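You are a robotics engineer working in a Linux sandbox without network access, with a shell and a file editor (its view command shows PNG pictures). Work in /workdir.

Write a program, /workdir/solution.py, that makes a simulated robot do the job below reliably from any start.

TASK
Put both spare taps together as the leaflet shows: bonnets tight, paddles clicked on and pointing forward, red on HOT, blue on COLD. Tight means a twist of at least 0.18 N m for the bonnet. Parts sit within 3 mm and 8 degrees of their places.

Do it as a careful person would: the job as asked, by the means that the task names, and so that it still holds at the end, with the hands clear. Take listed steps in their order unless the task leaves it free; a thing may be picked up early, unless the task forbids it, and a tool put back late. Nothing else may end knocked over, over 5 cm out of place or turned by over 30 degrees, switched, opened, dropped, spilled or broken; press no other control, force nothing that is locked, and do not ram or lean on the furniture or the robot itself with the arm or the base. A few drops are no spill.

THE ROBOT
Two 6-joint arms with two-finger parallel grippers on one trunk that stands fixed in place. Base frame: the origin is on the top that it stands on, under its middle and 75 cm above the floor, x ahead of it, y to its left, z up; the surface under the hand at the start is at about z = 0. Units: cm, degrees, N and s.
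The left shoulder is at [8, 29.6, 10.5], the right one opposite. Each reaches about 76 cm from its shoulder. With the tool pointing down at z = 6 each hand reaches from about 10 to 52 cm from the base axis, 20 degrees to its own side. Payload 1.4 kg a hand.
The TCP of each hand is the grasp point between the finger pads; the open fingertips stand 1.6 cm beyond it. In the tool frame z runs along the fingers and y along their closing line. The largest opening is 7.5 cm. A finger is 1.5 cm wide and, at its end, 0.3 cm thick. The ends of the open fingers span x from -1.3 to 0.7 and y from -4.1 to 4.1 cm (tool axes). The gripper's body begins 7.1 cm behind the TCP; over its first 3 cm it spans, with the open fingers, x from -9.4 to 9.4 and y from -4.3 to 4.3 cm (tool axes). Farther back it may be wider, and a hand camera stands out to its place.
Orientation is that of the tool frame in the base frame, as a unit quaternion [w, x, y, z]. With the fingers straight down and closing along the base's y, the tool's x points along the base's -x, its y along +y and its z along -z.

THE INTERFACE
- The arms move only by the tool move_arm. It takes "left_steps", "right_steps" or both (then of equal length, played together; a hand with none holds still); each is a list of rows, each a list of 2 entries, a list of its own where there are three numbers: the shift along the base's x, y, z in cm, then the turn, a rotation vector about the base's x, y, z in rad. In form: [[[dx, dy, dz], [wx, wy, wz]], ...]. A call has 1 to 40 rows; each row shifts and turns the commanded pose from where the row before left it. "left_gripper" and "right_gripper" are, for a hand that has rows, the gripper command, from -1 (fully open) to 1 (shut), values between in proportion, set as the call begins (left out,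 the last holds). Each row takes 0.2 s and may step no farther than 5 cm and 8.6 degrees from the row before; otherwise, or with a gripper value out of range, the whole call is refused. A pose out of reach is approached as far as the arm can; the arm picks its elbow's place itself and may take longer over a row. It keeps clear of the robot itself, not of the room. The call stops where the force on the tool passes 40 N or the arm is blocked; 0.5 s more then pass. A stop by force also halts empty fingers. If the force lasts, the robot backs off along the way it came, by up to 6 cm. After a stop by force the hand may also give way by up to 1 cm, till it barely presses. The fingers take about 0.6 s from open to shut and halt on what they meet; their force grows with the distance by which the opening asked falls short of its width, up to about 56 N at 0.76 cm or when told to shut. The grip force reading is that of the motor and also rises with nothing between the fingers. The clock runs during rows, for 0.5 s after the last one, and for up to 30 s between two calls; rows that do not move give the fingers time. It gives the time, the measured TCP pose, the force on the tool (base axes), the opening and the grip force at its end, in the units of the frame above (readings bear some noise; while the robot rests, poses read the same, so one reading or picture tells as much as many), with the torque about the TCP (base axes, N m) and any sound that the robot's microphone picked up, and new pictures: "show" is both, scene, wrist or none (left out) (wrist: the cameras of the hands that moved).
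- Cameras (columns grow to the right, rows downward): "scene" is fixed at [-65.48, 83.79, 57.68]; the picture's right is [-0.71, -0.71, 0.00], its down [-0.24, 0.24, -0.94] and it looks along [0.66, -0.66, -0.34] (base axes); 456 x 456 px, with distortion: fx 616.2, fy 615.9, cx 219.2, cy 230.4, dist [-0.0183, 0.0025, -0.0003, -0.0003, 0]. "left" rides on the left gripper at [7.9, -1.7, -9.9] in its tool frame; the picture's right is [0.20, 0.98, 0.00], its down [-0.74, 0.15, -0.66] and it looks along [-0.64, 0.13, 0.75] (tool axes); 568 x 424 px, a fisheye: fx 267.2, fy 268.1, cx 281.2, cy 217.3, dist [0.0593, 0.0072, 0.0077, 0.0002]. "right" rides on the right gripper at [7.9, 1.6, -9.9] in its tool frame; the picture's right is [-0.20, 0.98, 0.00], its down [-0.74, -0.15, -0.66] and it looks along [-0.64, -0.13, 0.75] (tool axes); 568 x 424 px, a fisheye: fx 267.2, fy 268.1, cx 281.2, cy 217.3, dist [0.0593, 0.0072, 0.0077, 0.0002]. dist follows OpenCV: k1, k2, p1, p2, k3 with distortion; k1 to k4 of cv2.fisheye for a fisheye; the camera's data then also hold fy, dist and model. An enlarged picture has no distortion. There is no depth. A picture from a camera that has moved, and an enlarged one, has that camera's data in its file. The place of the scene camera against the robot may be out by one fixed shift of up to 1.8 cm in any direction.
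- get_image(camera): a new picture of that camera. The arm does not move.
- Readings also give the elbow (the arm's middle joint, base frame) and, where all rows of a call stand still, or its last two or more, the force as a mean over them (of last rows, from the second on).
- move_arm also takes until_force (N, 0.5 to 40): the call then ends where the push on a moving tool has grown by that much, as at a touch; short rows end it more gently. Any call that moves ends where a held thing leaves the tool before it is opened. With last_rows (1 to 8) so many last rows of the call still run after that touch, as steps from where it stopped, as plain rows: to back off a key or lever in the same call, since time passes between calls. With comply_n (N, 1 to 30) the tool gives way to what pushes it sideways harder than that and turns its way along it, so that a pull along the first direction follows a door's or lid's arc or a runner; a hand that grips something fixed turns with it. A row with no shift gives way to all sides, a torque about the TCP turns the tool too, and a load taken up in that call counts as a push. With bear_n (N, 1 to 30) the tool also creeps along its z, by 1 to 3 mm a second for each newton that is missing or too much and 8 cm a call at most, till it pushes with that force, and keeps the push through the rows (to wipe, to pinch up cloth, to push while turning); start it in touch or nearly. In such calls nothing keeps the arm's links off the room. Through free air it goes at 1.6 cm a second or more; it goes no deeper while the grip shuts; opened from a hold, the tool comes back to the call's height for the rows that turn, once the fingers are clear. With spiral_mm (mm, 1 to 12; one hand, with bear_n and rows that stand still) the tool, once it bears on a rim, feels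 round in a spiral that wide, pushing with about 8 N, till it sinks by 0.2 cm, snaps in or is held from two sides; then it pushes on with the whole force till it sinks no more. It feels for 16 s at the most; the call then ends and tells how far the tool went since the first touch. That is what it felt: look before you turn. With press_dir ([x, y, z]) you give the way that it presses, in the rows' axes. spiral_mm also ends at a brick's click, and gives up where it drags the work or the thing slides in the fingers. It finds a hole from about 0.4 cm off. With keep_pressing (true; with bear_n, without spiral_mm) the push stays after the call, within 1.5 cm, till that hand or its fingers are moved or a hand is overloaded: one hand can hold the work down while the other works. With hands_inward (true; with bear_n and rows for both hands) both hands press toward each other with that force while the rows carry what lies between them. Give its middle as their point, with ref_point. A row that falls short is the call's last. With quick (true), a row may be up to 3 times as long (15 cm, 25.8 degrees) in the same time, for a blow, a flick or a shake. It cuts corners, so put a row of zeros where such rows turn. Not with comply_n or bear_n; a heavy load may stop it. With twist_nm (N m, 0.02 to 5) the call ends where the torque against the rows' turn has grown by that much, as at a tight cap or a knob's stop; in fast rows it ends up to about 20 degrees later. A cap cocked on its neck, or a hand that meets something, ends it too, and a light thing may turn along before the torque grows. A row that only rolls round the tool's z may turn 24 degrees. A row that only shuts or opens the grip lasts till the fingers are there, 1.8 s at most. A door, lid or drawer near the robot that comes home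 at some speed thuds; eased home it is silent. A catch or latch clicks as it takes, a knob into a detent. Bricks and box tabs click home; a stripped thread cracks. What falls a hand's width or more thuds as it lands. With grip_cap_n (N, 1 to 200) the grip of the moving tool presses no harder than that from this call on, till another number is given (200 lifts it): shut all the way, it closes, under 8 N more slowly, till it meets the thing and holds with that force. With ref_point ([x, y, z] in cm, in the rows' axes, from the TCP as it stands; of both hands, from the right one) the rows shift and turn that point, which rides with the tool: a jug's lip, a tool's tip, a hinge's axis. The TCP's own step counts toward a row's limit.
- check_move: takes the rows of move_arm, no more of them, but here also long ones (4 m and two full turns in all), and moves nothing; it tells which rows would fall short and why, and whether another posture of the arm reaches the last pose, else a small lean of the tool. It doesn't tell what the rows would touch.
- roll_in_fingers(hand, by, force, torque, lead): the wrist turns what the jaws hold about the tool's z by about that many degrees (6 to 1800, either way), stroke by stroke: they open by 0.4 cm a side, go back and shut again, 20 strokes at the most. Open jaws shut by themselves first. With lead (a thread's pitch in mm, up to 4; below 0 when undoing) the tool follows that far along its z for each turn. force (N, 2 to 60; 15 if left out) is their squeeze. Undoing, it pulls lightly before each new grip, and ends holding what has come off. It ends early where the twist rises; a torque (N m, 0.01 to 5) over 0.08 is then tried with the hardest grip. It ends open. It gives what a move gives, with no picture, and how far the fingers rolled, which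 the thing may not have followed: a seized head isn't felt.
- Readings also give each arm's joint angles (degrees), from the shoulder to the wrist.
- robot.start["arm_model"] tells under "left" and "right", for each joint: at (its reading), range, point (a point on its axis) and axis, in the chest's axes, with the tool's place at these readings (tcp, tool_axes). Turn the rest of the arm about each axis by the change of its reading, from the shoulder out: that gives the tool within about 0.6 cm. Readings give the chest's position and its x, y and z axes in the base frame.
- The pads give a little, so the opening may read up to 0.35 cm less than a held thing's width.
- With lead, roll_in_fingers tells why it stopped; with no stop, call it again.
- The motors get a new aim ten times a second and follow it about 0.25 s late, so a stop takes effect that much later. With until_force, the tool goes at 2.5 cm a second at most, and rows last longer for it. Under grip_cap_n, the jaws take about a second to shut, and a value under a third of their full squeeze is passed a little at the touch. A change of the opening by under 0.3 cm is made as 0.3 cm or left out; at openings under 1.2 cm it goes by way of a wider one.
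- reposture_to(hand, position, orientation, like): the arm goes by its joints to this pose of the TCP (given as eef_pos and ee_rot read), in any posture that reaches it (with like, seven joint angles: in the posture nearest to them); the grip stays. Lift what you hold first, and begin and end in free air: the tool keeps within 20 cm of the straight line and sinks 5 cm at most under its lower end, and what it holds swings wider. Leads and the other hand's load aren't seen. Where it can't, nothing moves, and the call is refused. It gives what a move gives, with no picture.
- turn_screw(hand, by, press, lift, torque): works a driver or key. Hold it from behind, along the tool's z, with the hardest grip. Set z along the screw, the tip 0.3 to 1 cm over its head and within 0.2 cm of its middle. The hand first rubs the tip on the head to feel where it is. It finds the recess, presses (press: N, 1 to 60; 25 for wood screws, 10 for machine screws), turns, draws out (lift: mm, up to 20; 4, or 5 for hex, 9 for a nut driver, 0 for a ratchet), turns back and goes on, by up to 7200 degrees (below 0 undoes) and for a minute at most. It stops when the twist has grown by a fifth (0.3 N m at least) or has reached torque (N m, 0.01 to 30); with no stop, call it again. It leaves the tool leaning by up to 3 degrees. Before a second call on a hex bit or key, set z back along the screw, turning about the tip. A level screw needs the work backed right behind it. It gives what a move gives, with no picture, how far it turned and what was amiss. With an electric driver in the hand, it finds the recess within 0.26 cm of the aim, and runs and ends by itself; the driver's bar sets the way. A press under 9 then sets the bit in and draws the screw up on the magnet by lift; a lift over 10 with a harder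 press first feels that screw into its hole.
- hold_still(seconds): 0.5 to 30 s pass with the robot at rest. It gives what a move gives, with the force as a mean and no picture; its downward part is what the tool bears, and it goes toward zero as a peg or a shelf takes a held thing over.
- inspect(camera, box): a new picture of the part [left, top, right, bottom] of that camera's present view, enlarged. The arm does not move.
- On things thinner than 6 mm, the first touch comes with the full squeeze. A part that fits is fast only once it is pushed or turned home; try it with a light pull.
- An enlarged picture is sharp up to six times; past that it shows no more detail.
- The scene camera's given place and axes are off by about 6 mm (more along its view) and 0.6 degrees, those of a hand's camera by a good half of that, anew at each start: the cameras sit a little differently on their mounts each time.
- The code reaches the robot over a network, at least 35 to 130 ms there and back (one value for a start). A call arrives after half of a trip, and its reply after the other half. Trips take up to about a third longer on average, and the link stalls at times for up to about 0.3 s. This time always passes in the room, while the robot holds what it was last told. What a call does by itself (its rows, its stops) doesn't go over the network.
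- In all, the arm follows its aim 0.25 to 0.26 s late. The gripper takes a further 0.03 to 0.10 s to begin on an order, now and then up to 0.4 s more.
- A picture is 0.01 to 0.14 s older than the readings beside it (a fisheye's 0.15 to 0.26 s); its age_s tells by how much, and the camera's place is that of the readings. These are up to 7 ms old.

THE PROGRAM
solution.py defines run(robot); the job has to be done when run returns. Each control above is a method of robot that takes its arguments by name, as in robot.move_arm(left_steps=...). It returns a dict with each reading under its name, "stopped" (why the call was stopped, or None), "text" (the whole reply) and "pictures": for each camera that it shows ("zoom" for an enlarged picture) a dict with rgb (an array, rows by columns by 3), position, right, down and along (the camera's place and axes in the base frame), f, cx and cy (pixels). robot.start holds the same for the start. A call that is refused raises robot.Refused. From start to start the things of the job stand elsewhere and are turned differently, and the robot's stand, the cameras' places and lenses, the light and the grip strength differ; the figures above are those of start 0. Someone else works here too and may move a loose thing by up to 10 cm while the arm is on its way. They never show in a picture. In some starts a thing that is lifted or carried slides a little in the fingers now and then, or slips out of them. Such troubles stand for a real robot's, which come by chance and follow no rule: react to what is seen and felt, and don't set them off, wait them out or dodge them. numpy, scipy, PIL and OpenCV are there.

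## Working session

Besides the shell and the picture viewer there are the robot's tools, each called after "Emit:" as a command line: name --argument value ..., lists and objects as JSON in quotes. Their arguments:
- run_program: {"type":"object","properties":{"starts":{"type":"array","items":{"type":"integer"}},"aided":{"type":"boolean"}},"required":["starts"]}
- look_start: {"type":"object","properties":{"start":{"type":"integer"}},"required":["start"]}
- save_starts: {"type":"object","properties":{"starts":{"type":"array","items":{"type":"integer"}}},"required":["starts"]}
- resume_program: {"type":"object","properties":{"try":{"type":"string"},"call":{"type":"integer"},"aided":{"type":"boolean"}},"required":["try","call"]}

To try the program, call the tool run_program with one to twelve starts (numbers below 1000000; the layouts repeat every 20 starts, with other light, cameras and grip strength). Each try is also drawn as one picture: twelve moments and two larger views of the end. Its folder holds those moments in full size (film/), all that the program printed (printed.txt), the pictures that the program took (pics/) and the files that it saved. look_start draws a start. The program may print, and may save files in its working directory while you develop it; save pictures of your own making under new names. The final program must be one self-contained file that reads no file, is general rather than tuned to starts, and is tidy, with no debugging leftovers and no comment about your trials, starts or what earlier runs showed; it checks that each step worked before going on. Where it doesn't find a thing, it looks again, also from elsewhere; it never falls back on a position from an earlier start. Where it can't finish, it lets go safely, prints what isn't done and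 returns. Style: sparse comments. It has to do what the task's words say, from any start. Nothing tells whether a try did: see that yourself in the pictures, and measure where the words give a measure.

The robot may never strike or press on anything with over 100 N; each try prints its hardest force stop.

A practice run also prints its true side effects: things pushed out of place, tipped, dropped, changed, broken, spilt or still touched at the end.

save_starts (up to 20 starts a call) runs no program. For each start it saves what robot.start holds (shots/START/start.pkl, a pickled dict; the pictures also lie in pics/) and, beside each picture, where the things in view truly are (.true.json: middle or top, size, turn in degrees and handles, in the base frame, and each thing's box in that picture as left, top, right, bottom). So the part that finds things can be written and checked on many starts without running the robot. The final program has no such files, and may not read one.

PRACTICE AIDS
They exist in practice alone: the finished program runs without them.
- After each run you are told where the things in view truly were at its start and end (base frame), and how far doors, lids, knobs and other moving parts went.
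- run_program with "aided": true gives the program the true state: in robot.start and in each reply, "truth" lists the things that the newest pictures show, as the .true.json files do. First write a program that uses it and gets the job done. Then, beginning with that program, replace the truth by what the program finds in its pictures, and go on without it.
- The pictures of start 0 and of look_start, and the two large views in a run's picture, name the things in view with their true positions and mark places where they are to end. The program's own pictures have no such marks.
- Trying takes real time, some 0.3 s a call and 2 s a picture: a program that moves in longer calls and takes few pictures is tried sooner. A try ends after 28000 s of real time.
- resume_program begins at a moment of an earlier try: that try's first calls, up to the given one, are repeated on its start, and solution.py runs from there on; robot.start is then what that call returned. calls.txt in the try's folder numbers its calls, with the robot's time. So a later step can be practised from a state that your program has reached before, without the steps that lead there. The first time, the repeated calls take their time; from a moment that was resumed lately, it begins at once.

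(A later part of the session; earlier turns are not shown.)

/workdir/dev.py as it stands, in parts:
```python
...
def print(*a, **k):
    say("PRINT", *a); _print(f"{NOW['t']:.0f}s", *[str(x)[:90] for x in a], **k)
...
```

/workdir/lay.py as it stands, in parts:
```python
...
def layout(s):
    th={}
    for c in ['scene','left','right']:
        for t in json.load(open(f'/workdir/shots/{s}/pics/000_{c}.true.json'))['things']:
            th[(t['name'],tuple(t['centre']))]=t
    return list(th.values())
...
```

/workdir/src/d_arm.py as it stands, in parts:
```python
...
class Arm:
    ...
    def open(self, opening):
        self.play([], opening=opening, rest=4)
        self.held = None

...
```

```bash
cd /workdir && cat src/c_vision.py dev.py lib.py fake.py
```

```text
# ---------------------------------------------------------------- vision

def chroma(rgb):
    grey = rgb.mean(-1, keepdims=True)
    return (rgb - grey) / (grey + 15)


class View:
    """A picture, its lens, the camera's pose T, and the solids that block its sight."""

    def __init__(self, picture, T, blocks=()):
        self.rgb = np.ascontiguousarray(picture["rgb"])
        self.size = np.array(self.rgb.shape[1::-1])
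        self.f = np.array([picture["f"], picture.get("fy", picture["f"])])
        self.c = np.array([picture["cx"], picture["cy"]])
        self.fisheye = picture.get("model") == "fisheye"
        self.k = np.array(picture.get("dist", np.zeros(4)), float)
        self.T = T
        self.blocks = list(blocks)
        self.known = np.float32(0)  # the grain of edges that are explained already
        self.cache = {}

    @property
    def eye(self):
        return self.T[:3, 3]

    def bend(self, t):
        k, s = self.k, t * t
        if self.fisheye:
            return 1 + s * (k[0] + s * (k[1] + s * (k[2] + s * k[3])))
        return 1 + s * (k[0] + s * k[1])

    def project(self, P):
        V = (np.asarray(P, float) - self.eye) @ self.T[:3, :3]
        r = np.hypot(V[..., 0], V[..., 1]) + 1e-9
        t = np.arctan2(r, V[..., 2]).clip(0, 1.5)
        if not self.fisheye:
            t = np.tan(t)
        return V[..., :2] * (t * self.bend(t) / r)[..., None] * self.f + self.c

    def ray(self, uv):
        m = (np.asarray(uv, float) - self.c) / self.f
        t = r = norm(m) + 1e-9
        for _ in range(10):
            t = r / self.bend(t)
        if not self.fisheye:
            t = np.arctan(t)
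        return np.concatenate([m * (np.sin(t) / r)[..., None], np.cos(t)[..., None]], -1) @ self.T[:3, :3].T

    def on_plane(self, uv, z):
        d = self.ray(uv)
        return self.eye + d * ((z - self.eye[2]) / np.minimum(d[..., 2], -1e-3))[..., None]

    def inside(self, uv, margin=4):
        ok = np.all((uv > margin) & (uv < self.size - 1 - margin), -1)
        return ok & (norm(uv - self.c) < 1.13 * self.f[0] - margin) if self.fisheye else ok

    def scale(self, P):
        """Pixels per cm at a point."""
        side = unit(np.cross(P - self.eye, self.T[:3, 1])) * 0.1
        return 10 * norm(self.project(P + side) - self.project(P))

    def smooth(self, sigma):
        if sigma not in self.cache:
            self.cache[sigma] = cv2.GaussianBlur(self.rgb.astype(np.float32), (0, 0), sigma)
        return self.cache[sigma]

    def sample(self, uv, sigma, image=None):
        uv = np.asarray(uv, np.float32)
        flat = uv.reshape(-1, uv.shape[-2], 2)
        image = self.smooth(sigma) if image is None else image
        got = cv2.remap(image, flat, None, cv2.INTER_LINEAR, borderMode=cv2.BORDER_REPLICATE)
        return got.reshape(uv.shape[:-1] + (-1,))

    def grain(self, sigma, fine=False):
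        """Edge direction as a double angle, of length near 1 on an edge and near 0 elsewhere; or that of fine lines."""
        if (sigma, fine) not in self.cache:
            image = self.smooth(sigma) - self.smooth(2.5 * sigma) if fine else self.smooth(sigma)
            gx, gy = (cv2.Sobel(image, -1, i, 1 - i, scale=0.125) for i in (1, 0))
            xx, yy, xy = (gx * gx).mean(2), (gy * gy).mean(2), (gx * gy).mean(2)
            floor = 6 * np.median(xx + yy) + (0.7 / sigma) ** 2
            if fine:
                xx, yy, xy = (cv2.GaussianBlur(c, (0, 0), 1.5 * sigma) for c in (xx, yy, xy))
            grain = np.dstack([xx - yy, 2 * xy]) / (xx + yy + floor)[..., None]
            self.cache[sigma, fine] = grain - self.known * (grain * self.known).sum(2, keepdims=True).clip(0)
        return self.cache[sigma, fine]

    def outline(self, shape, T, blocks=()):
        """The edge samples of a shape at pose T that this picture shows, with pixels and normals."""
        edges = shape.edges(apply(inv(T), self.eye))
        world = moved(T, edges)
        uv = self.project(world[:, :3])
        t = unit(self.project(world[:, :3] + 0.01 * world[:, 3:6]) - uv)
        ok = self.inside(uv)
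        ok[ok] = ~hidden(world[ok, :3], self.eye, self.blocks + list(blocks), 0.06)
        return edges[ok], uv[ok], np.c_[t[ok, 1], -t[ok, 0]]

    def snap(self, kinds, uv, n, reach):
        """Offsets along the normals to the nearest good edges, and where there is one."""
        s = np.arange(-reach - 1.5, reach + 1.51, 0.5)
        along = uv[:, None] + s[:, None] * n[:, None]
        t = (n[:, ::-1] * [1, -1])[:, None] * (1 if self.fisheye else 2)
        rgb = sum(self.sample(along + k * t, 0.7 if self.fisheye else 0.9) for k in (-1, 0, 1)) / 3
        d = (rgb[:, 3:] - rgb[:, :-3]) / 1.5
        mixes = np.array([[1 / 3, 1 / 3, 1 / 3], [1, -0.5, -0.5], [-0.5, -0.5, 1], [0, 0, 0], [0, 0, 0]])
        g = np.where((kinds == ANY)[:, None], norm(d) / 3 ** 0.5, np.einsum("isc,ic->is", d, mixes[kinds.astype(int)]))
        s = s[1:-2] + 0.25
        peak = (g[:, 1:-1] >= g[:, 2:]) & (g[:, 1:-1] > g[:, :-2]) & (g[:, 1:-1] > 1.3)
        merit = peak * np.sqrt(g[:, 1:-1].clip(0)) * np.exp(-0.5 * (s[1:-1] / (0.6 * reach)) ** 2)
        i, rows = merit.argmax(1) + 1, np.arange(len(uv))
        a, b, c = g[rows, i - 1], g[rows, i], g[rows, i + 1]
        return s[i] + 0.25 * (a - c) / np.minimum(a - 2 * b + c, -1e-6), peak.any(1)

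    def agreement(self, shape, T, blocks=(), sigma=1.0):
        """For each edge sample of a shape, how well the picture follows it: up to 1."""
        _, uv, n = self.outline(shape, T, blocks)
        if len(uv) < 12:
            return np.zeros(1)
        grain = self.sample(uv, sigma, self.grain(sigma, shape.wiry))
        return grain[:, 0] * (n[:, 0] ** 2 - n[:, 1] ** 2) + grain[:, 1] * 2 * n[:, 0] * n[:, 1]

    def support(self, shape, T, blocks=(), sigma=1.0):
        return float(self.agreement(shape, T, blocks, sigma).mean())

    def tint(self, shape, T, blocks=()):
        """The median colour within a shape's outline, less its brightness."""
        uv = self.outline(shape, T, blocks)[1]
        pairs = np.random.default_rng(0).integers(len(uv), size=(2, 150))
        return np.median(chroma(self.sample(uv[pairs].mean(0), 1.5)), 0)

    def slide(self, shape, T, reach, blocks=(), sigma=1.5):
        """The best shift in the picture, up to reach pixels, of a shape's outline, and its support."""
        _, uv, n = self.outline(shape, T, blocks)
        if len(uv) < 12:
            return np.zeros(2), 0.0
        reach, step = int(reach), max(1, int(sigma))
        key = (sigma, shape.wiry, reach)
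        if key not in self.cache:
            self.cache[key] = [np.pad(c, reach) for c in cv2.split(self.grain(sigma, shape.wiry))]
        cos, sin = self.cache[key]
        skip = len(uv) // 160 + 1
        total = 0
        for (u, v), (a, b) in zip(np.round(uv[::skip]).astype(int), n[::skip].astype(np.float32)):
            cut = np.s_[v:v + 2 * reach + 1:step, u:u + 2 * reach + 1:step]
            total = total + cos[cut] * (a * a - b * b) + sin[cut] * (2 * a * b)
        v, u = np.unravel_index(total.argmax(), total.shape)
        return np.array([u, v]) * step - reach, float(total.max() / len(uv[::skip]))


def fit(views, shape, T, spread, reaches, blocks=(), prior=None):
    """Draws a shape onto the edges in the views. spread is the doubt in the prior pose, in the shape's axes.

    Gives the pose and the information matrix of the edges.
    """
    prior = T if prior is None else prior
    weight = np.diag(1 / np.square(spread)) if np.ndim(spread) == 1 else np.linalg.inv(spread)
    info = np.zeros((6, 6))
    for reach in reaches:
        pairs = []
        for view in views:
            edges, uv, n = view.outline(shape, T, blocks)
            if len(uv) > 5:
                d, ok = view.snap(edges[:, 6], uv, n, reach)
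                pairs.append((view, edges[ok, :3], (uv + d[:, None] * n)[ok], n[ok]))
        if not pairs:
            break

        def misses(at):
            return np.concatenate([((v.project(apply(at, P)) - uv) * n).sum(1) for v, P, uv, n in pairs])

        base = misses(T)
        J = np.array([misses(nudged(T, d * 1e-4)) - base for d in np.eye(6)]).T / 1e-4
        x, off = np.zeros(6), gap(prior, T)
        noise = 0.8 if views[0].fisheye else 2.0
        for _ in range(6):
            w = 1 / (1 + ((base + J @ x) / max(noise / 2.5, reach / 4)) ** 2) / noise ** 2
            info = J.T @ (w[:, None] * J)
            x = -np.linalg.solve(info + weight, J.T @ (w * base) + weight @ off)
        T = nudged(T, x)
    return T, info


def swivel(view, shape, T, reach, blocks=()):
    """Turns a shape about the eye, by up to reach pixels, to where it meets the picture's edges best."""
    eye, axis = pose(p=view.eye), view.T[:3, 2]
    tries = [about(eye, a * axis) @ T for a in np.arange(-6, 6.1, 1.5) * DEG]
    (shift, _), T = max(((view.slide(shape, t, reach, blocks, 2.0), t) for t in tries), key=lambda pair: pair[0][1])
    uv = view.outline(shape, T, blocks)[1]
    if len(uv) < 12:
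        return T
    R = Rotation.align_vectors(view.ray(uv + shift), view.ray(uv))[0].as_matrix()
    return eye @ pose(R) @ inv(eye) @ T


def find_labels(view, centre, span):
    """Looks for the HOT and COLD labels round a place. Gives their match (up to 1) and the holder's pose."""
    step = 0.25
    xs, ys = (np.arange(c - s, c + s, step) for c, s in zip(centre, np.add(span, 11)))
    points = np.dstack([*np.meshgrid(xs, ys, indexing="ij"), np.full((len(xs), len(ys)), PLATE_TOP)])
    uv = view.project(points)
    rgb = view.sample(uv, 0.7) * view.inside(uv)[..., None]
    tint = chroma(rgb)
    red, blue = (np.clip((c - 0.05) / 0.25, 0, 1).astype(np.float32) for c in (tint[..., 0], tint[..., 2] - 0.12))
    a, b = np.meshgrid(*[np.arange(-11, 11, step)] * 2, indexing="ij")
    best = (0.0, None)
    for yaw in np.arange(-30, 31, 3) * DEG:
        x, y = np.cos(yaw) * a + np.sin(yaw) * b, np.cos(yaw) * b - np.sin(yaw) * a
        matches = []
        for image, s in ((red, 1), (blue, -1)):
            out = np.maximum(np.abs(x + 3.67) - 0.92, np.abs(y - 5 * s) - 2.8)
            core, rim = out < 0, (out > 0.3) & (out < 1.2)
            matches.append(cv2.matchTemplate(image, (core / core.sum() - rim / rim.sum()).astype(np.float32), cv2.TM_CCORR))
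        match = np.sqrt(matches[0].clip(0) * matches[1].clip(0))
        if match.max() > best[0]:
            i, j = np.unravel_index(match.argmax(), match.shape)
            best = (float(match.max()), pose(turn(yaw * UP), (xs[i] + 11, ys[j] + 11, 0)))
    return best


# ---------------------------------------------------------------- DEV
import pickle, time, traceback
np.set_printoptions(precision=2, suppress=True, linewidth=200)
LOG = []
TRACE = open("trace.txt", "w"); BLOB = open("blob.bin", "wb")
NOW = {"t": 0.0, "calls": 0, "job": None}
def say(*a):
    TRACE.write(f"[{len(LOG) - 1} c{NOW['calls']} {NOW['t']:.0f}s] " + " ".join(f"{x:.2f}" if isinstance(x, float) else str(x) for x in a) + "\n"); TRACE.flush()
_print = print
def print(*a, **k):
    say("PRINT", *a); _print(f"{NOW['t']:.0f}s", *[str(x)[:90] for x in a], **k)
def _pack(reply):
    r = dict(reply); pics = {}
    for k, p in (r.get("pictures") or {}).items():
        p = dict(p); png = cv2.imencode(".png", np.ascontiguousarray(p.pop("rgb")), [cv2.IMWRITE_PNG_COMPRESSION, 1])[1]
        p["at"] = (BLOB.tell(), len(png)); BLOB.write(png.tobytes()); BLOB.flush(); pics[k] = p
    r["pictures"] = pics
    return r
_call = Link.call
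def _logged(self, name, **k):
    if not LOG: LOG.append(("start", {}, _pack(self.robot.start)))
    NOW["calls"] += 1
    try:
        r = _call(self, name, **k)
    except Trouble as e:
        LOG.append(("refused", k, {"why": str(e), "pictures": {}})); say("REFUSED", e); raise
    LOG.append((name, k, _pack(r)))
    NOW["t"] = self.last["time_s"]
    if r.get("stopped") or r.get("heard"): say("  stop/heard:", str(r.get("stopped"))[:70], r.get("heard"))
    return r
Link.call = _logged
def note(tag, **k):
    LOG.append(("note", dict(k, tag=tag), {"pictures": {}}))
_view = Arm.view
def _noted(self, picture, T=None):
    v = _view(self, picture, T)
    if picture is not self.lens:
        v.index = len(LOG) - 1
        LOG[-1][2]["view"] = dict(arm=self.name, T=v.T.copy(), tool=self.pose, x=self.x.copy(), opening=self.opening, q=self.joints, read=self.read_pose, t=self.link.last['time_s'], held=self.held and (self.held.kind.name, self.held.T.copy()), state=NOW["job"] and _state(NOW["job"], False), drawn=[])
    return v
Arm.view = _noted
def _draw(view, name, T):
    LOG[view.index][2]["view"]["drawn"].append((name, T.copy()))
_see = Calibration.see_board
def _seen(self, arm, view, shape, blocks=(), guess=None):
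    before = view.T.copy(); ok = _see(self, arm, view, shape, blocks, guess)
    e = gap(before @ inv(arm.mount()), arm.pose); ag = view.agreement(shape, self.board, blocks)
    LOG[view.index][2]["view"].update(T=view.T.copy(), tool=arm.pose, x=arm.x.copy(), board=self.board, ok=ok, moved=e, support=ag.mean(), n=len(ag))
    say("  board", view.index, arm.name, ok, float(ag.mean()), len(ag), "moved mm/deg", e[:3] * 10, e[3:] / DEG)
    return ok
Calibration.see_board = _seen
def _pack_thing(t): return t and (t.kind.name, t.T.copy(), t.score, t.evidence, t.trust, t.misses)
def _unpack_thing(p):
    if not p: return None
    t = Thing(KINDS[p[0]], p[1], p[2], p[3]); t.trust, t.misses = p[4:]; return t
def _state(job, full=True):
    s = dict(place=job.calibration.place.copy(), things=[_pack_thing(t) for t in job.scene.things], fitted={n: [k.name for k in l] for n, l in job.scene.fitted.items()}, hob=job.scene.holder_on_board.copy())
    if full:
        s.update(x=[a.x for a in job.arms], held=[_pack_thing(a.held) for a in job.arms], shut=[a.shut for a in job.arms], P=job.calibration.P, tight=job.tight, calls=NOW["calls"],
                 last={k: v for k, v in job.link.last.items() if k != "pictures"}, start=NOW["start"], sweeps=job.sweeps, lost=job.lost)
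    return s
def _restore(job, s):
    job.calibration.place = s["place"]; job.scene.things = [_unpack_thing(t) for t in s["things"]]; job.scene.holder_on_board = s["hob"]
    job.scene.fitted = {n: [KINDS[k] for k in l] for n, l in s["fitted"].items()}
    if "x" in s:
        job.calibration.P = s["P"]; job.tight = s["tight"]; job.sweeps = s["sweeps"]; job.lost = s["lost"]; job.link.last.update(s["last"]); NOW["calls"] = s["calls"]
        for a, x, h, sh in zip(job.arms, s["x"], s["held"], s["shut"]): a.x, a.held, a.shut = x, _unpack_thing(h), sh; job.sightings[a] = 5
def _lean(T): return round(float(angle(T[:3, 2], UP) / DEG))
def _desc(t): return t and f"{t.kind.name} {t.middle} lean {_lean(t.T)} yaw {heading(t.T[:3, 0] if abs(t.T[2, 2]) > .5 else t.T[:3, 2]) / DEG:.0f} sc {t.score:.2f}"
def _wrap(owner, name, before=None, after=None):
    f = owner[name] if isinstance(owner, dict) else getattr(owner, name)
    def g(*a, **k):
        if before: before(*a, **k)
        r = f(*a, **k)
        if after: after(r, *a, **k)
        return r
    if isinstance(owner, dict): owner[name] = g
    else: setattr(owner, name, g)
_G = globals()
def _ck(job, action, *a):
    NOW["job"] = job; pickle.dump(_state(job), open(f"ck{NOW['calls']}.pkl", "wb")); say("==== insist", action.__name__, [getattr(x, "name", x) for x in a if not isinstance(x, np.ndarray)])
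_wrap(Job, "insist", _ck)
_wrap(Job, "survey", None, lambda r, job, *a, **k: [say("  map", _desc(t), "trust", round(t.trust)) for t in job.scene.things])
def _step(s): return f"{s.arm.name} cost {s.cost:.1f} G {s.G[:3, 3]} yaw {yaw_of(s.G) / DEG:.0f} pitch {pitch_of(s.G) / DEG:.0f} {s.tap or ''}"
_wrap(Job, "choose", None, lambda r, *a, **k: say(" choose", _step(r), _desc(r.source)))
_wrap(Job, "insert", lambda job, step: say(" insert", _step(step)))
_wrap(Job, "put_down", lambda job, step: say(" put_down", _step(step)))
_wrap(Job, "recover", lambda job: say(" recover"))
_wrap(Job, "search", lambda job, kind, *a: say(" search", kind.name))
def _after_relocate(r, view, scene, thing, reach):
    say("  relocate", view.index, _desc(r), r and (r.middle - thing.middle) * 10); _draw(view, thing.kind.name, (r or thing).T)
_wrap(_G, "relocate", None, _after_relocate)
def _after_sight(r, view, scene, *a):
    for t in r: _draw(view, t.kind.name, t.T)
    say("  sight", view.index, "; ".join(f"{t.kind.name} {t.score:.2f}" for t in r))
_wrap(_G, "sight", None, _after_sight)
def _before_held(view, arm, *a, **k): NOW["held"] = arm.held.T.copy()
def _after_held(r, view, arm, *a, **k):
    T = arm.held.T; d = gap(pose(p=apply(NOW["held"], arm.held.kind.middle)) @ pose(NOW["held"][:3, :3]), pose(p=arm.held.middle) @ pose(T[:3, :3]))
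    say("  held", view.index, r, float(arm.held.score), "open", arm.opening, "mid", arm.held.middle, "moved", (arm.held.middle - apply(NOW["held"], arm.held.kind.middle)) * 10, rotvec(T[:3, :3] @ NOW["held"][:3, :3].T) / DEG); _draw(view, arm.held.kind.name, arm.pose @ T)
_wrap(_G, "find_held", _before_held, _after_held)
def _after_tap(r, view, scene, name, tap, *a):
    arm = next(a for a in NOW["job"].arms if a.name == LOG[view.index][2]["view"]["arm"])
    if r is None:
        say("  tap", view.index, name, "NONE"); _draw(view, "tap", tap); return
    say("  tap", view.index, name, "moved", (r - tap)[:3, 3] * 10, "part", arm.held and (inv(r) @ arm.pose @ arm.held.T)[:3, 3] * 10, "lean", arm.held and (arm.pose @ arm.held.T)[:2, 2] / DEG); _draw(view, "tap", r)
_wrap(_G, "find_tap", None, _after_tap)
def _after_bonnet(r, view, name, tap):
    say("  bonnet", view.index, name, "moved", (r[0] - tap)[:3, 3] * 10, "height", float(r[1])); _draw(view, "tap", r[0]); _draw(view, "bonnet", shifted(r[0], r[1] * UP))
_wrap(_G, "find_bonnet", None, _after_bonnet)
def _after_on(r, view, scene, kind, name, tap):
    say("  on_tap", view.index, r and ((inv(tap) @ r.T)[:3, 3], round(float(r.score), 2), "lean", _lean(r.T), "yaw", round(float(heading(-(inv(tap) @ r.T)[:3, 0]) / DEG), 1)))
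    if r: _draw(view, kind.name, r.T)
_wrap(_G, "find_on_tap", None, _after_on)
_wrap(Arm, "lower", None, lambda r, arm, *a, **k: say("  lower left", float(r), "z", float(arm.pose[2, 3]), "F", arm.reading("contact_force")))
_wrap(Arm, "close", None, lambda r, arm, *a, **k: say("  close", arm.opening, arm.reading("finger_force"), "F", arm.reading("contact_force")))
def resume(robot, path):
    s = pickle.load(open(path, "rb")); NOW["start"] = s["start"]
    class R: start = s["start"]
    job = Job(R); job.link.robot = robot; _restore(job, s); NOW["job"] = job
    LOG.append(("start", {}, _pack(s["start"])))
    job.calibrate = lambda: None; first = job.survey
    def survey(*a, **k): job.survey = first
    if s["things"] or any(s["fitted"].values()): job.survey = survey
    return job
def dev_run(body, robot):
    t0 = time.time(); c0 = time.process_time(); NOW["start"] = robot.start
    try:
        body(robot)
    except Exception:
        say(traceback.format_exc()); _print(traceback.format_exc()[-600:])
    finally:
        print("real", round(time.time() - t0), "cpu", round(time.process_time() - c0), "calls", NOW["calls"])
        pickle.dump(LOG, open("log.pkl", "wb"))
from tools import *
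import glob
for f in sorted(glob.glob('/workdir/src/[a-z]_*.py')): exec(compile(open(f).read(),f,'exec'))
from mt import mont
def overlay(v,items,k=1,gam=.7):
    im=(255*(v.rgb[...,::-1]/255.)**gam).astype(np.uint8)
    im=cv2.resize(im,None,fx=k,fy=k,interpolation=cv2.INTER_CUBIC) if k!=1 else im.copy()
    for it in items:
        shape,T=it[:2]; _,uv,n=v.outline(shape,T,*it[2:])
        for p in uv: cv2.circle(im,tuple(np.round(((p+.5)*k-.5)*16).astype(int)),12,(0,255,255),-1,cv2.LINE_AA,4)
    return im
class FakeRobot:
    def __init__(s,start): s.start=start
class Log(list):
    def __init__(s,run):
        d=glob.glob(f'/workdir/runs/{run}*')[0] if not run.startswith('/') else run
        s.dir=d; super().__init__(pickle.load(open(d+'/log.pkl','rb')))
    def pic(s,i,key=None):
        ps=s[i][2]['pictures']; p=dict(ps[key] if key else list(ps.values())[0])
        if 'at' in p:
            with open(s.dir+'/blob.bin','rb') as f: f.seek(p['at'][0]); p['png']=np.frombuffer(f.read(p['at'][1]),np.uint8)
        if 'rgb' not in p: p['rgb']=cv2.imdecode(p['png'],1)
        return p
    def view(s,i):
        m=s[i][2]['view']; v=View(s.pic(i),m['T'].copy(),placed(m['tool'],hand_solids(m['opening']))); v.tool=m['tool']; v.meta=m; v.index=i; return v
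    def views(s): return [i for i,e in enumerate(s) if 'view' in e[2]]
    def notes(s,tag=None): return [(i,e[1]) for i,e in enumerate(s) if e[0]=='note' and (tag is None or e[1]['tag']==tag)]
    def start(s):
        r=dict(s[0][2]); r['pictures']={k:s.pic(0,k) for k in r['pictures']}; return r
def bgr(v,gam=.7): return (255*(v.rgb[...,::-1]/255.)**gam).astype(np.uint8)
def tag(im,t):
    im=np.ascontiguousarray(im); cv2.putText(im,str(t),(4,20),0,.7,(0,255,255),2); return im
def truths(L,upto=None):
    out={}
    for e in L[:upto]:
        t=e[2].get('truth') or []
        if isinstance(t,dict): t=sum((v['things'] if isinstance(v,dict) else v for v in t.values()),[])
        for th in t:
            l=out.setdefault(th['name'],[])
            if not any(norm(np.array(o['centre'])-th['centre'])<1 for o in l): l.append(th)
    return out
class Replay:
    class Refused(Exception): pass
    def __init__(s,L): s.L=L; s.i=0; s.start=L.start()
    def __getattr__(s,name):
        def call(**k):
            s.i+=1
            while s.L[s.i][0] in ('note',): s.i+=1
            assert s.L[s.i][0]==name,(s.i,name,s.L[s.i][0])
            r=dict(s.L[s.i][2]); r['pictures']={key:s.L.pic(s.i,key) for key in r['pictures']}; return r
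        return call
class _Cal:
    def __init__(s,p): s.place=p
    board=Calibration.board
def scene_of(st):
    sc=Scene(_Cal(st['place'])); sc.holder_on_board=st['hob']; sc.fitted={n:[KINDS[k] for k in l] for n,l in st['fitted'].items()}
    for p in st['things']:
        t=Thing(KINDS[p[0]],p[1],p[2],p[3]); t.trust,t.misses=p[4:]; sc.things.append(t)
    return sc
from lib import *
from lay import layout
np.set_printoptions(precision=2,suppress=True,linewidth=200)
class Fake:
    class Refused(Exception): pass
    def __init__(s,n):
        s.start=pickle.load(open(f'/workdir/shots/{n}/start.pkl','rb')); s.state={k:v for k,v in s.start.items()}; s.t=0
        lk=Link(s); s.m={h:Arm(lk,h) for h in SIDE}; s.lk=lk
        for a in s.m.values(): a.x[:]=0
        s.checks=0
    def move_arm(s,**k):
        for h,a in s.m.items():
            if h+'_steps' in k:
                T=a.read_pose
                for d,w in k[h+'_steps']:
                    assert norm(d)<=5 and norm(w)<=8.6*DEG
                    T=pose(turn(w)@T[:3,:3],T[:3,3]+d); s.t+=.2
                q=a.solve(T)
                j=np.zeros(7); j[JOINTS]=q/DEG
                s.lk.last.update({h+'_joint angles':j,h+'_eef_pos':T[:3,3],h+'_ee_rot':np.roll(Rotation.from_matrix(T[:3,:3]).as_quat(),1)})
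                if h+'_gripper' in k: s.lk.last[h+'_opening']=(1-k[h+'_gripper'])*3.75
        s.t+=.6; s.lk.last['time_s']=round(s.t,1)
        return dict(s.lk.last,stopped=None,text='')
    def check_move(s,**k):
        s.checks+=1
        for h,a in s.m.items():
            if h+'_steps' in k:
                T=a.read_pose; assert len(k[h+'_steps'])<=40
                for d,w in k[h+'_steps']:
                    T=pose(turn(w)@T[:3,:3],T[:3,3]+d)
                    c=apply(T,(7.9,-1.6*a.side,-9.95))-a.base; w=apply(T,(-4.4,0,-16.6))-a.base; u=unit(w*[1,1,0])
                    if c@u<9.2 and abs(np.cross(u,c)[2])<5.5 and c[2]<22 or np.hypot(*c[:2])<6.5: return dict(text="body")
        return dict(text='every row is in reach')
    def inspect(s,camera,box): return dict(s.lk.last,pictures={'zoom':s.start['pictures'][camera]})
    def get_image(s,camera): return dict(s.lk.last,pictures={camera:s.start['pictures'][camera]})
def job_at(run,upto,L=None):
    L=L or Log(run); f=Fake(0); f.start=L.start(); f.lk=Link(f); f.m={h:Arm(f.lk,h) for h in SIDE}
    job=Job(f); arms={a.name:a for a in job.arms}
    for i,(n,k,r) in enumerate(L[:upto+1]):
        if n in('note','refused','check_move','start'): continue
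        for lk in (job.link,f.lk): lk.last.update({a:b for a,b in r.items() if a not in('pictures','view')})
        m=r.get('view')
        if m:
            a=arms[m['arm']]; a.x[:len(m['x'])]=m['x']; a.held=m['held'] and Thing(KINDS[m['held'][0]],m['held'][1])
            if m['state']: st=m['state']
    for a in f.m.values(): a.x[:]=0
    sc=scene_of(st); job.calibration.place=st['place']; job.scene.things=sc.things; job.scene.fitted=sc.fitted; job.scene.holder_on_board=st['hob']
    return job
```

```bash
cd /workdir && cat lay.py; ls; ls shots | head -30; python3 - <<'E'
import json,glob
f=sorted(glob.glob('/workdir/shots/0/pics/*.true.json'))
print(f)
print(open(f[-1]).read()[:3000])
E
```

```text
import json,pickle,glob
import numpy as np
def layout(s):
    th={}
    for c in ['scene','left','right']:
        for t in json.load(open(f'/workdir/shots/{s}/pics/000_{c}.true.json'))['things']:
            th[(t['name'],tuple(t['centre']))]=t
    return list(th.values())
if __name__=='__main__':
    for s in range(20):
        L=layout(s); h=[t for t in L if t['name']=='tap holder'][0]['centre']
        o=f'{s:2d} hy={h[1]:.0f} '
        for n,k in (('seal cup','C'),('valve stem','V'),('spring','S'),('bonnet','B'),('red paddle','R'),('blue paddle','U')):
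            o+=k+':'+' '.join(f"({t['centre'][0]:.0f},{t['centre'][1]:.0f}"+(f" y{t['yaw']-90:.0f}" if 'paddle' in n else '')+(f" t{t['tilt']}" if t['tilt'] else '')+")" for t in L if t['name']==n)+' '
        print(o)
    print(sorted({t['name'] for s in range(20) for t in layout(s)}))
    print(layout(2)[0])
base0.py
build.py
calls.py
crop.py
dev.py
ed.py
exp
fake.py
lay.py
lib.py
mf.py
mt.py
old
ov.py
pics
runs
sh.py
shots
shz.py
solution.py
src
start0
survey.py
sv.pkl
svl.py
t10.py
t11.py
t12.py
t13.py
t14.py
t15.py
t16.py
t17.py
t18.py
t19.py
t20.py
t21.py
t22.py
t23.py
t24.py
t25.py
t26.py
t27.py
t28.py
t29.py
t3.py
t30.py
t31.py
t32.py
t33.py
t34.py
t35.py
t36.py
t37.py
t38.py
t39.py
t4.py
t40.py
t41.py
t42.py
t43.py
t44.py
t45.py
t46.py
t5.py
t6.py
t7.py
t8.py
t9.py
tools.py
v
0
1
10
11
12
13
14
15
16
17
18
19
2
3
4
5
6
7
8
9
['/workdir/shots/0/pics/000_left.true.json', '/workdir/shots/0/pics/000_right.true.json', '/workdir/shots/0/pics/000_scene.true.json']
{"time_s": 0.0, "things": [{"name": "seal cup", "centre": [18.1, -0.6, 1.5], "size": [1.9, 1.9, 2.0], "yaw": 68.0, "tilt": 0, "foot_top_z": [0.5, 2.5], "box": [224, 279, 233, 290]}, {"name": "valve stem", "centre": [17.2, 34.0, 2.2], "size": [1.7, 1.7, 4.4], "yaw": -167.0, "tilt": 0, "foot_top_z": [0.0, 4.4], "box": [87, 331, 97, 355]}, {"name": "spring", "centre": [26.6, 31.7, 0.6], "size": [1.2, 1.2, 1.4], "yaw": -180.0, "tilt": 90, "foot_top_z": [-0.2, 1.4], "box": [69, 323, 78, 332]}, {"name": "seal cup", "centre": [24.5, -17.3, 1.5], "size": [1.9, 1.9, 2.0], "yaw": 142.0, "tilt": 0, "foot_top_z": [0.5, 2.5], "box": [255, 250, 263, 261]}, {"name": "valve stem", "centre": [16.6, -15.8, 2.7], "size": [1.7, 1.7, 4.4], "yaw": -138.0, "tilt": 0, "foot_top_z": [0.5, 4.9], "box": [277, 252, 284, 271]}, {"name":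 "spring", "centre": [17.8, 3.2, 1.2], "size": [1.2, 1.2, 1.4], "yaw": 103.0, "tilt": 0, "foot_top_z": [0.5, 1.9], "box": [213, 288, 219, 296]}, {"name": "bonnet", "centre": [33.1, 17.1, 1.8], "size": [3.3, 3.3, 2.6], "yaw": 162.0, "tilt": 0, "foot_top_z": [0.5, 3.1], "box": [109, 279, 116, 296]}, {"name": "red paddle", "centre": [30.0, -22.1, 1.3], "size": [3.4, 5.9, 1.6], "yaw": -12.0, "tilt": 0, "foot_top_z": [0.5, 2.1], "box": [245, 242, 268, 252]}, {"name": "bonnet", "centre": [30.0, -13.0, 1.8], "size": [3.3, 3.3, 2.6], "yaw": -90.0, "tilt": 0, "foot_top_z": [0.5, 3.1], "box": [222, 246, 237, 261]}, {"name": "blue paddle", "centre": [32.2, 28.6, 1.3], "size": [3.4, 5.9, 1.6], "yaw": 77.0, "tilt": 0, "foot_top_z": [0.5, 2.1], "box": [60, 304, 80, 319]}, {"name": "leaflet", "centre": [53.0, -31.2, 13.3], "size": [42.0, 19.3, 26.5], "yaw": -90.0, "tilt": 0, "foot_top_z": [0.0, 26.5], "box": [154, 115, 290, 248]}, {"name": "blue cold water paddle", "centre": [45.0, 34.8, 20.0], "handles": [[43.3, 34.8, 19.8]], "moves": "turns", "axis": [-0.04, -1.0, 0.0], "pivot": [48.0, 34.7, 20.8], "now": -0.0, "shut_open": [0.0, 20.0], "box": [-17, 199, 17, 222]}, {"name": "tap holder", "centre": [28.5, 2.0, 3.8], "size": [20.0, 10.0, 6.6], "yaw": -90.0, "tilt": 0, "foot_top_z": [0.5, 7.1], "box": [158, 242, 234, 299]}, {"name": "tap kit board", "centre": [28.5, 2.0, 0.7], "size": [58.0, 25.0, 1.4], "yaw": -90.0, "tilt": 0, "foot_top_z": [0.0, 1.4], "box": [39, 233, 313, 349]}, {"name": "drip tray grille", "centre": [48.2, 40.2, 2.8], "size": [21.7, 6.4, 0.4], "yaw": -92.0, "tilt": 0, "foot_top_z": [2.6, 2.9], "box": [-20, 275, 29, 301]}, {"name": "red hot water paddle", "centre": [45.4, 45.1, 20.0], "handles": [[43.7, 45.1, 19.8]], "moves": "turns", "axis": [-0.04, -1.0, 0.0], "pivot":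 [48.4, 44.9, 20.8], "now": -0.0, "shut_open": [0.0, 20.0]}]}
```

View /workdir/start0/pics/000_scene.png

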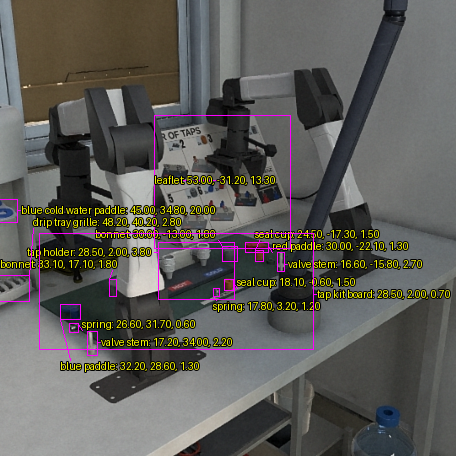

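```bash
cd /workdir && python3 - <<'E'
from lay import *
for s in range(20):
    L=layout(s); h=np.array([t for t in L if t['name']=='tap holder'][0]['centre'])*[1,1,0]
    o=f'{s:2d} hy={h[1]:.0f} '
    for t in L:
        if 'water' in t['name']: o+=f" {t['name'][:4]} h{np.round(np.array(t['handles'][0])-h,1)} p{np.round(np.array(t['pivot'])-h,1)}"
        if t['name'] in('leaflet','drip tray grille'): o+=f" {t['name'][:4]} {np.round(np.array(t['centre'])-h,1)} {t['yaw']}"
    print(o)
print(sorted({t['name'] for s in range(20) for t in layout(s)}))
E
python3 lay.py | head -20
```

```text
 0 hy=2  leaf [ 24.5 -33.2  13.3] -90.0 blue h[14.8 32.8 19.8] p[19.5 32.7 20.8] drip [19.7 38.2  2.8] -92.0 red  h[15.2 43.1 19.8] p[19.9 42.9 20.8]
 1 hy=2  blue h[14.8 32.8 19.8] p[19.5 32.7 20.8] leaf [ 31.4 -24.1  13.3] -95.0 drip [19.7 38.2  2.8] -92.0 red  h[15.2 43.1 19.8] p[19.9 42.9 20.8]
 2 hy=-8  red  h[15.2 43.1 19.8] p[19.9 42.9 20.8] leaf [ 29.2 -26.6  13.3] -89.0 blue h[14.8 32.8 19.8] p[19.5 32.7 20.8] drip [19.7 38.2  2.8] -92.0
 3 hy=-8  leaf [ 27.1 -28.2  13.3] -90.0 red  h[15.2 43.1 19.8] p[19.9 42.9 20.8] blue h[14.8 32.8 19.8] p[19.5 32.7 20.8] drip [19.7 38.2  2.8] -92.0
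 0 hy=2 C:(18,-1) (24,-17) V:(17,34) (17,-16) S:(27,32 t90) (18,3) B:(33,17) (30,-13) R:(30,-22 y-102) U:(32,29 y-13) 
 1 hy=2 C:(18,10) (17,-15) V:(16,22) (20,-9) S:(25,23) (19,5) B:(30,17) (33,-14) R:(26,-24 y-28) U:(30,32 y-199 t7) 
 2 hy=-8 C:(20,3) (33,-34) V:(17,24) (27,-34) S:(19,19) B:(29,10) (31,-26) R:(19,-10 y-236) U:(34,21 y89 t7) 
 3 hy=-8 C:(18,-7) (17,3) V:(40,24) (22,-21) S:(24,13) (31,-28) B:(32,9) (32,-22) R:(28,-33 y-65) U:(22,27 y13) 
 4 hy=-8 C:(18,3) (26,-23) V:(18,26) S:(17,14) (22,-29) B:(31,10) (30,-23) R:(32,-32 y-265) U:(30,22 y-203 t7) 
 5 hy=2 C:(25,17) (21,17) V:(23,27) (28,-17) S:(35,26) (16,-19) B:(30,20) (30,-13) R:(19,-13 y-64) U:(20,38 y63) 
 6 hy=-8 C:(20,9) (18,-9) V:(22,26) (18,-22) S:(16,16) (24,-24) B:(30,9) (33,-26) R:(20,-30 y-180) U:(26,29 y-90) 
 7 hy=2 C:(17,8) (23,-14) V:(33,36) (19,-23) S:(17,37) (17,2) B:(29,17) (30,-13) R:(31,-19 y17) U:(27,25 y86) 
 8 hy=-8 C:(28,-22) (23,-25) V:(22,16) (26,-30) S:(24,20) (20,-30) B:(32,10) (32,-25) R:(19,-15 y-259) U:(30,20 y-112 t5) 
 9 hy=-8 C:(26,-24) (21,-14) V:(34,20) (22,-25) S:(24,14) B:(34,10) (30,-23) R:(32,-32 y-20) U:(15,16 y-269 t7) 
10 hy=2 C:(20,10) (21,1) V:(25,25) (22,-21) S:(35,28) (17,-13) B:(29,16) (30,-13) R:(30,-24 y-108) U:(28,34 y-237 t5) 
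11 hy=2 C:(18,-15) (24,-23) V:(17,30) (31,-23) S:(32,26) (20,-9) B:(34,18) (30,-13) R:(19,-23 y-87) U:(26,26 y-171) 
12 hy=-13 C:(18,4) (20,-38) V:(25,21) (24,-34) S:(39,20) (26,-31) B:(29,3) (32,-28) R:(29,-38 y-62) U:(26,12 y-262) 
13 hy=-8 C:(19,-4) (26,6) V:(17,13) (23,-29) S:(27,14) B:(33,7) (30,-23) R:(28,-30 y-69) U:(30,19 y-262 t5) 
14 hy=-23 C:(20,-17) V:(26,15) (24,-42) S:(27,3) B:(30,-8) (34,-41) R:(32,-46 y-180) U:(18,9 y3) 
15 hy=-23 C:(19,-21) (26,-47) V:(25,1) (20,-33) S:(30,14) (25,-41) B:(28,-9) (30,-40) R:(32,-46 y-180) U:(22,13 y78) 
16 hy=2 C:(17,2) (19,-7) V:(27,28) (19,-23) S:(34,29) (18,-15) B:(28,16) (31,-12) R:(27,-19 y-107) U:(21,33 y-244 t6) 
17 hy=-8 C:(21,-1) (17,4) V:(18,22) (21,-18) S:(32,18) (24,-22) B:(30,7) (30,-22) R:(27,-31 y-148) U:(26,19 y-78) 
18 hy=12 C:(17,22) (20,18) V:(25,33) (20,-12) S:(16,45) B:(29,26) (29,-6) R:(32,-12 y-180) U:(33,42 y69 t7) 
19 hy=-8 C:(21,-7) (17,-2) V:(32,15) (21,-3) S:(18,15) (17,-33) B:(32,10) (33,-22) R:(30,-33 y78) U:(15,25 y70) Traceback (most recent call last):
  File "<stdin>", line 6, in <module>
KeyError: 'handles'
```

```bash
cd /workdir && cat t45.py t39.py t19.py ov.py calls.py ed.py build.py; cat exp/f1.py; ls runs | tail -30; du -sh runs; df -h /workdir | tail -1
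```

```text
from lib import *
import sys
np.set_printoptions(precision=1,suppress=True,linewidth=200)
def rp(r,h): return pose(Rotation.from_quat(np.roll(r[h+'_ee_rot'],-1)).as_matrix(),r[h+'_eef_pos'])
for run in sys.argv[1:]:
    L=Log(run); TR=truths(L); H=np.array(TR['blue cold water paddle'][0]['handles'][0]); print(run,H); last=L[0][2]; base=np.array([6,29.6,0]); out=[]
    for i,(n,k,r) in enumerate(L):
        for t in (r.get('truth') or []) if isinstance(r.get('truth'),list) else []:
            if 'water paddle' in t['name'] and abs(t['now'])>.1: print('  now',i,t['now'])
        if n=='move_arm' and 'left_steps' in k:
            T=rp(last,'left'); best=None
            for j,(d,w) in enumerate(k['left_steps']):
                T=pose(turn(w)@T[:3,:3],T[:3,3]+d); wr=apply(T,WRIST); across=unit(np.cross(UP,wr-base)); motor=wr+9.3*unit(np.cross(T[:3,2],across))
                for nm,P in (('cam',apply(T,CAMERA)),('palm',apply(T,PALM_CORNERS)),('wrist',wr[None]),('motor',motor[None])):
                    dd=norm(P-H); 
                    if best is None or dd.min()<best[0]: best=(dd.min(),nm,P[dd.argmin()],j,len(k['left_steps']),T[:3,3],round(yaw_of(T)/DEG),round(pitch_of(T)/DEG))
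            if best: out.append((best[0],i,r['time_s'],best[1:],r['left_contact_force']))
        if 'left_ee_rot' in r: last=r
    for o in sorted(out,key=lambda o:o[0])[:5]: print('  %.1f'%o[0],*o[1:])
from fake import *
import time,sys
def st(s): return f"{s.arm.name} cost {s.cost:.1f} G {s.G[:3, 3]} yaw {yaw_of(s.G) / DEG:.0f} pitch {pitch_of(s.G) / DEG:.0f} mid {s.held.middle}"
for a in sys.argv[1:]:
    run,idx,name=a.split(','); idx=int(idx)
    job=job_at(run,idx)
    for a in job.arms: a.held=None
    K=next(k for n,k in KINDS.items() if name in n); t=max((t for t in job.scene.things if t.kind is K),key=lambda t:t.trust)
    if not job.lacking(K): job.scene.fitted={n:[k for k in l if k is not K] for n,l in job.scene.fitted.items()}
    t0=time.time()
    try: print(run,name,st(job.choose([t])),round(time.time()-t0,1))
    except Trouble as e: print(run,name,e,round(time.time()-t0,1))
from fake import *
import sys,time
def setup(n):
    j=Job(Fake(n)); L=layout(n); h=[t for t in L if t['name']=='tap holder'][0]['centre']
    j.calibration.place=np.r_[h[:2],0]
    for a in j.arms: a.x[:]=0
    for t in L:
        if t['name'] in KINDS:
            K=KINDS[t['name']]; c=np.array(t['centre'],float)
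            R=turn((t['yaw']-90)*DEG*UP) if not K.round else np.eye(3)
            if t['tilt']>45: R=turn([-np.pi/2,0,0])
            T=pose(R,c-R@([2.05,0,.8] if not K.round else [0,0,K.height/2]))
            if K.round and t['tilt']<45: T[2,3]=j.scene.floor(c)
            if not K.round: T[2,3]=max(j.scene.floor(T[:3,3]),T[2,3])
            if not any(o.kind is K and norm(o.T[:3,3]-T[:3,3])<.5 for o in j.scene.things): j.scene.things.append(Thing(K,T))
    return j
def show(s): 
    c=s.arm.polar(s.G); return f"{s.arm.name[0].upper()}(r{c[1]:.0f} ro{c[3]/DEG:.0f} p{pitch_of(s.G)/DEG:.0f})"
if __name__=='__main__':
  for n in map(int,sys.argv[1:]):
    j=setup(n); sc=j.scene; o=f'{n}: '; t00=time.time(); worst=0
    for K in KINDS.values():
        for _ in range(2 if K.round else 1):
            taps=[t for t in TAPS if K not in sc.fitted[t] and (K.round or (t=='HOT')==('red' in K.name))]
            t0=time.time(); th=[t for t in sc.things if t.kind is K]; best=None
            if not th: continue
            for relays in range(3):
                for t in th:
                    P=Plan(sc,j.arms,K,taps,t); s=P.pickup(None,t,relays)
                    if s and (not best or s.cost<best[0].cost): best=(s,t,P,relays)
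                if best and best[0].cost<4.5+4*relays: break
            worst=max(worst,time.time()-t0)
            if not best: o+=f'{K.name} FAIL; '; sc.things.remove(th[0]); sc.fitted[taps[0]].append(K); continue
            s,t,P,relays=best; o+=K.name[:2]+f' {s.cost:.1f} '
            while True:
                nx=P.onward(s.arm,s.held,relays); o+=show(s)+'>'+(show(nx) if relays or abs(pitch_of(nx.G))>.1 else '')
                if not relays: break
                T=nx.G@s.held.T; lean=K.leans[np.abs(K.leans-angle(T[:3,2],UP)).argmin()]
                if lean==0: T=K.resting(align(T[:3,2],UP)@T[:3,:3],sc.grounded(apply(T,K.middle)))
                relays-=1; s=P.pickup(None,Thing(K,T),relays)
                if not s: o+='LOST'; nx=nx._replace(tap=taps[0]); break
            o+=nx.tap[0]+'; '; sc.things.remove(t); sc.fitted[nx.tap].append(K)
    print(o,f'[{time.time()-t00:.0f}s worst {worst:.0f} checks {j.link.robot.checks}]',flush=True)
from lib import *
import sys
# ov.py RUN NCOL WIDTH idx...   (idx with suffix r = raw)
L=Log(sys.argv[1]); ims=[]
for a in sys.argv[4:]:
    i=int(a.rstrip('r')); v=L.view(i)
    items=[] if a.endswith('r') else [(TAP if n=='tap' else KINDS[n].shape,T) for n,T in v.meta['drawn']]
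    ims.append(tag(overlay(v,items),i))
mont(ims,'v/a.png',int(sys.argv[2]),int(sys.argv[3]))
from lib import *
import sys
np.set_printoptions(precision=2,suppress=True,linewidth=200)
L=Log(sys.argv[1])
for i in range(int(sys.argv[2]),int(sys.argv[3])+1):
    n,k,r=L[i]
    if n!='move_arm': print(i,n); continue
    h='left' if 'left_steps' in k else 'right'; rows=np.array(k[h+'_steps'])
    print(i,h[0],'t',r['time_s'],'n',len(rows),'d',rows[:,0].sum(0),'w',rows[:,1].sum(0)/DEG,{a.split('_')[-1] if 'gripper' in a else a:round(b,2) for a,b in k.items() if 'steps' not in a},'->',r[h+'_eef_pos'],'F',r[h+'_contact_force'],'M',r[h+'_wrist_torque'],'o',r[h+'_opening'],r[h+'_finger_force'],(r['stopped'] or '')[11:int(sys.argv[4]) if len(sys.argv)>4 else 20],r.get('heard') or '')
def sub(path, a, b, n=1):
    path='/workdir/src/'+[f for f in __import__('os').listdir('/workdir/src') if f.startswith(path)][0] if len(path)==1 else path
    s=open(path).read(); assert s.count(a)>=1,(path,a); open(path,'w').write(s.replace(a,b,n))
import sys,glob
s=''.join(open(f).read() for f in sorted(glob.glob('/workdir/src/[a-z]_*.py')))
if len(sys.argv)>1:
    s+=open('/workdir/dev.py').read()
    if sys.argv[1]!='dev': s+='\n'+open(sys.argv[1]).read()
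    s+='\n_run = run\ndef run(robot): dev_run(_run, robot)\n'
compile(s,'solution.py','exec'); open('/workdir/solution.py','w').write(s); print(s.count('\n'),'lines')
def run(robot):
    job = resume(robot, "/workdir/runs/017_start117/ck125.pkl"); job.link.last.update({k: v for k, v in robot.start.items() if k != "pictures"})
    a = job.arms[0]; tap = job.scene.tap("COLD")
    def show(t, r):
        _print(t, r["time_s"], a.pose[:3, 3], a.reading("contact_force"), a.reading("finger_force"), r["stopped"], [l for l in r["text"].split("\n") if "spiral" in l or "felt" in l or "sank" in l or "sink" in l])
    def truth():
        a.zoom(apply(tap, 8 * UP), 2.6); _print([(t["centre"], t["tilt"]) for t in job.link.last["truth"] if t["name"] == "valve stem"])
    truth(); start = a.pose
    for force, off in ((15, (0, 0)), (15, (-0.15, 0.05)), (50, (0.15, 0.1)), (50, (0.0, -0.2)), (50, (-0.25, 0))):
        if off != (0, 0):
            a.move(a.line(shifted(start, 0.7 * UP))); a.close(force); a.move(a.line(shifted(start, (*off, 0.7)))); a.lower([shifted(start, (*off, -1.2))]); truth()
        r = a.play([], rest=3, bear_n=8, spiral_mm=4); show("spiral", r)
        if off == (0, 0): _print(r["text"][:700])
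        truth()
013_start24
014_start24
015_start24
016_start20
016_start23
016_start32
016_start34
016_start38
016_start39
017_start103
017_start117
018_start117
019_start200
019_start201
019_start202
019_start204
019_start206
019_start212
019_start214
019_start218
020_start223
020_start225
020_start227
020_start228
020_start229
020_start230
020_start231
020_start233
021_start230
022_start230
4.0G	runs
/dev/vda        252G  5.6G   76G   7% /
```

```bash
cd /workdir && python3 - <<'E'
from lay import *
for s in range(20):
    L=layout(s); h=np.array([t for t in L if t['name']=='tap holder'][0]['centre'])*[1,1,0]
    o=f'{s:2d} hy={h[1]:.0f} '
    for t in sorted(L,key=lambda t:t['name']):
        if 'water' in t['name']: o+=f" {t['name'][:4]} c{np.round(np.array(t['centre'])-h,1)}"+ ('' if 'handles' in t else str(t))
        if t['name'] in('leaflet',): o+=f" {t['name'][:4]} {np.round(np.array(t['centre'])-h,1)} {t['yaw']}"
    print(o)
print(sorted({t['name'] for s in range(20) for t in layout(s)}))
E
cat runs/020_start231/printed.txt; cat runs/020_start228/printed.txt; cat runs/020_start225/printed.txt
```

```text
 0 hy=2  blue c[16.5 32.8 20. ] leaf [ 24.5 -33.2  13.3] -90.0 red  c[16.9 43.1 20. ]
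 1 hy=2  blue c[16.5 32.8 20. ] leaf [ 31.4 -24.1  13.3] -95.0 red  c[16.9 43.1 20. ]
 2 hy=-8  blue c[16.5 32.8 20. ] leaf [ 29.2 -26.6  13.3] -89.0 red  c[16.9 43.1 20. ]
 3 hy=-8  blue c[16.5 32.8 20. ] leaf [ 27.1 -28.2  13.3] -90.0 red  c[16.9 43.1 20. ]
 4 hy=-8  blue c[16.5 32.8 20. ] leaf [ 27.1 -22.6  13.3] -99.0 wate c[30.5 37.7 19.3]{'name': 'water dispenser', 'centre': [59.0, 29.7, 19.3], 'size': [28.2, 29.1, 38.5], 'yaw': -92.0, 'tilt': 0, 'foot_top_z': [0.0, 38.5], 'box': [535, 154, 614, 370]}
 5 hy=2  blue c[16.5 32.8 20. ] leaf [ 27.1 -23.7  13.3] -97.0 red  c[16.9 43.1 20. ]
 6 hy=-8  blue c[16.5 32.8 20. ] leaf [ 32.5 -22.2  13.3] -91.0 red  c[16.9 43.1 20. ]
 7 hy=2  blue c[16.5 32.8 20. ] leaf [ 28.8 -20.9  13.3] -91.0 red  c[16.9 43.1 20. ]
 8 hy=-8  blue c[16.5 32.8 20. ] leaf [ 27.  -27.2  13.3] -88.0 red  c[16.9 43.1 20. ]
 9 hy=-8  blue c[16.5 32.8 20. ] leaf [ 31.  -22.1  13.3] -92.0 red  c[16.9 43.1 20. ]
10 hy=2  blue c[16.5 32.8 20. ] leaf [ 25.  -22.9  13.3] -92.0 red  c[16.9 43.1 20. ]
11 hy=2  blue c[16.5 32.8 20. ] leaf [ 29.1 -23.8  13.3] -78.0 red  c[16.9 43.1 20. ]
12 hy=-13  blue c[16.5 32.8 20. ] leaf [ 27.2 -31.5  13.3] -94.0 red  c[16.9 43.1 20. ]
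13 hy=-8  blue c[16.5 32.8 20. ] leaf [ 30.6 -25.6  13.3] -90.0 red  c[16.9 43.1 20. ]
14 hy=-23  blue c[16.5 32.8 20. ] leaf [ 27.6 -29.7  13.3] -101.0 red  c[16.9 43.1 20. ]
15 hy=-23  blue c[16.5 32.8 20. ] red  c[16.9 43.1 20. ] wate c[30.5 37.7 19.3]{'name': 'water dispenser', 'centre': [59.0, 14.7, 19.3], 'size': [28.2, 29.1, 38.5], 'yaw': -92.0, 'tilt': 0, 'foot_top_z': [0.0, 38.5], 'box': [500, 226, 616, 438]}
16 hy=2  blue c[16.5 32.8 20. ] leaf [ 28.9 -23.4  13.3] -82.0 red  c[16.9 43.1 20. ]
17 hy=-8  blue c[16.5 32.8 20. ] leaf [ 27.5 -32.   13.3] -92.0
18 hy=12  blue c[16.5 32.8 20. ] leaf [ 32.1 -19.9  13.3] -89.0
19 hy=-8  blue c[16.5 32.8 20. ] leaf [ 26.6 -21.1  13.3] -82.0 red  c[16.9 43.1 20. ]
['blue cold water paddle', 'blue paddle', 'bonnet', 'dispenser plug', 'drip tray', 'drip tray grille', 'grey and yellow cloth', 'leaflet', 'red hot water paddle', 'red paddle', 'seal cup', 'spring', 'tap holder', 'tap kit board', 'valve stem', 'water dispenser']
100s the seal cup did not go onto the COLD tap; trying again
130s the left arm fell short; trying again
148s the left arm fell short; trying again
304s the valve stem did not go onto the HOT tap; trying again
352s the valve stem did not go onto the HOT tap; trying again
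903s both taps are put together
903s real 1920 cpu 113 calls 580
160s the seal cup is not where it was; trying again
371s stopped in row 8 (right hand): the held thing left the tool; trying again
584s the spring did not go onto the HOT tap; trying again
598s the spring did not go onto the HOT tap; trying again
816s stopped in row 9 (left hand): the held thing left the tool; trying again
1067s no way found to get the part onto a tap; trying again
1078s no way found to get the part onto a tap; trying again
1090s no way found to get the part onto a tap; trying again
1217s both taps are put together
1217s real 2612 cpu 291 calls 662
784s no blue paddle is to be had; trying again
906s both taps are put together
906s real 1889 cpu 163 calls 509
```

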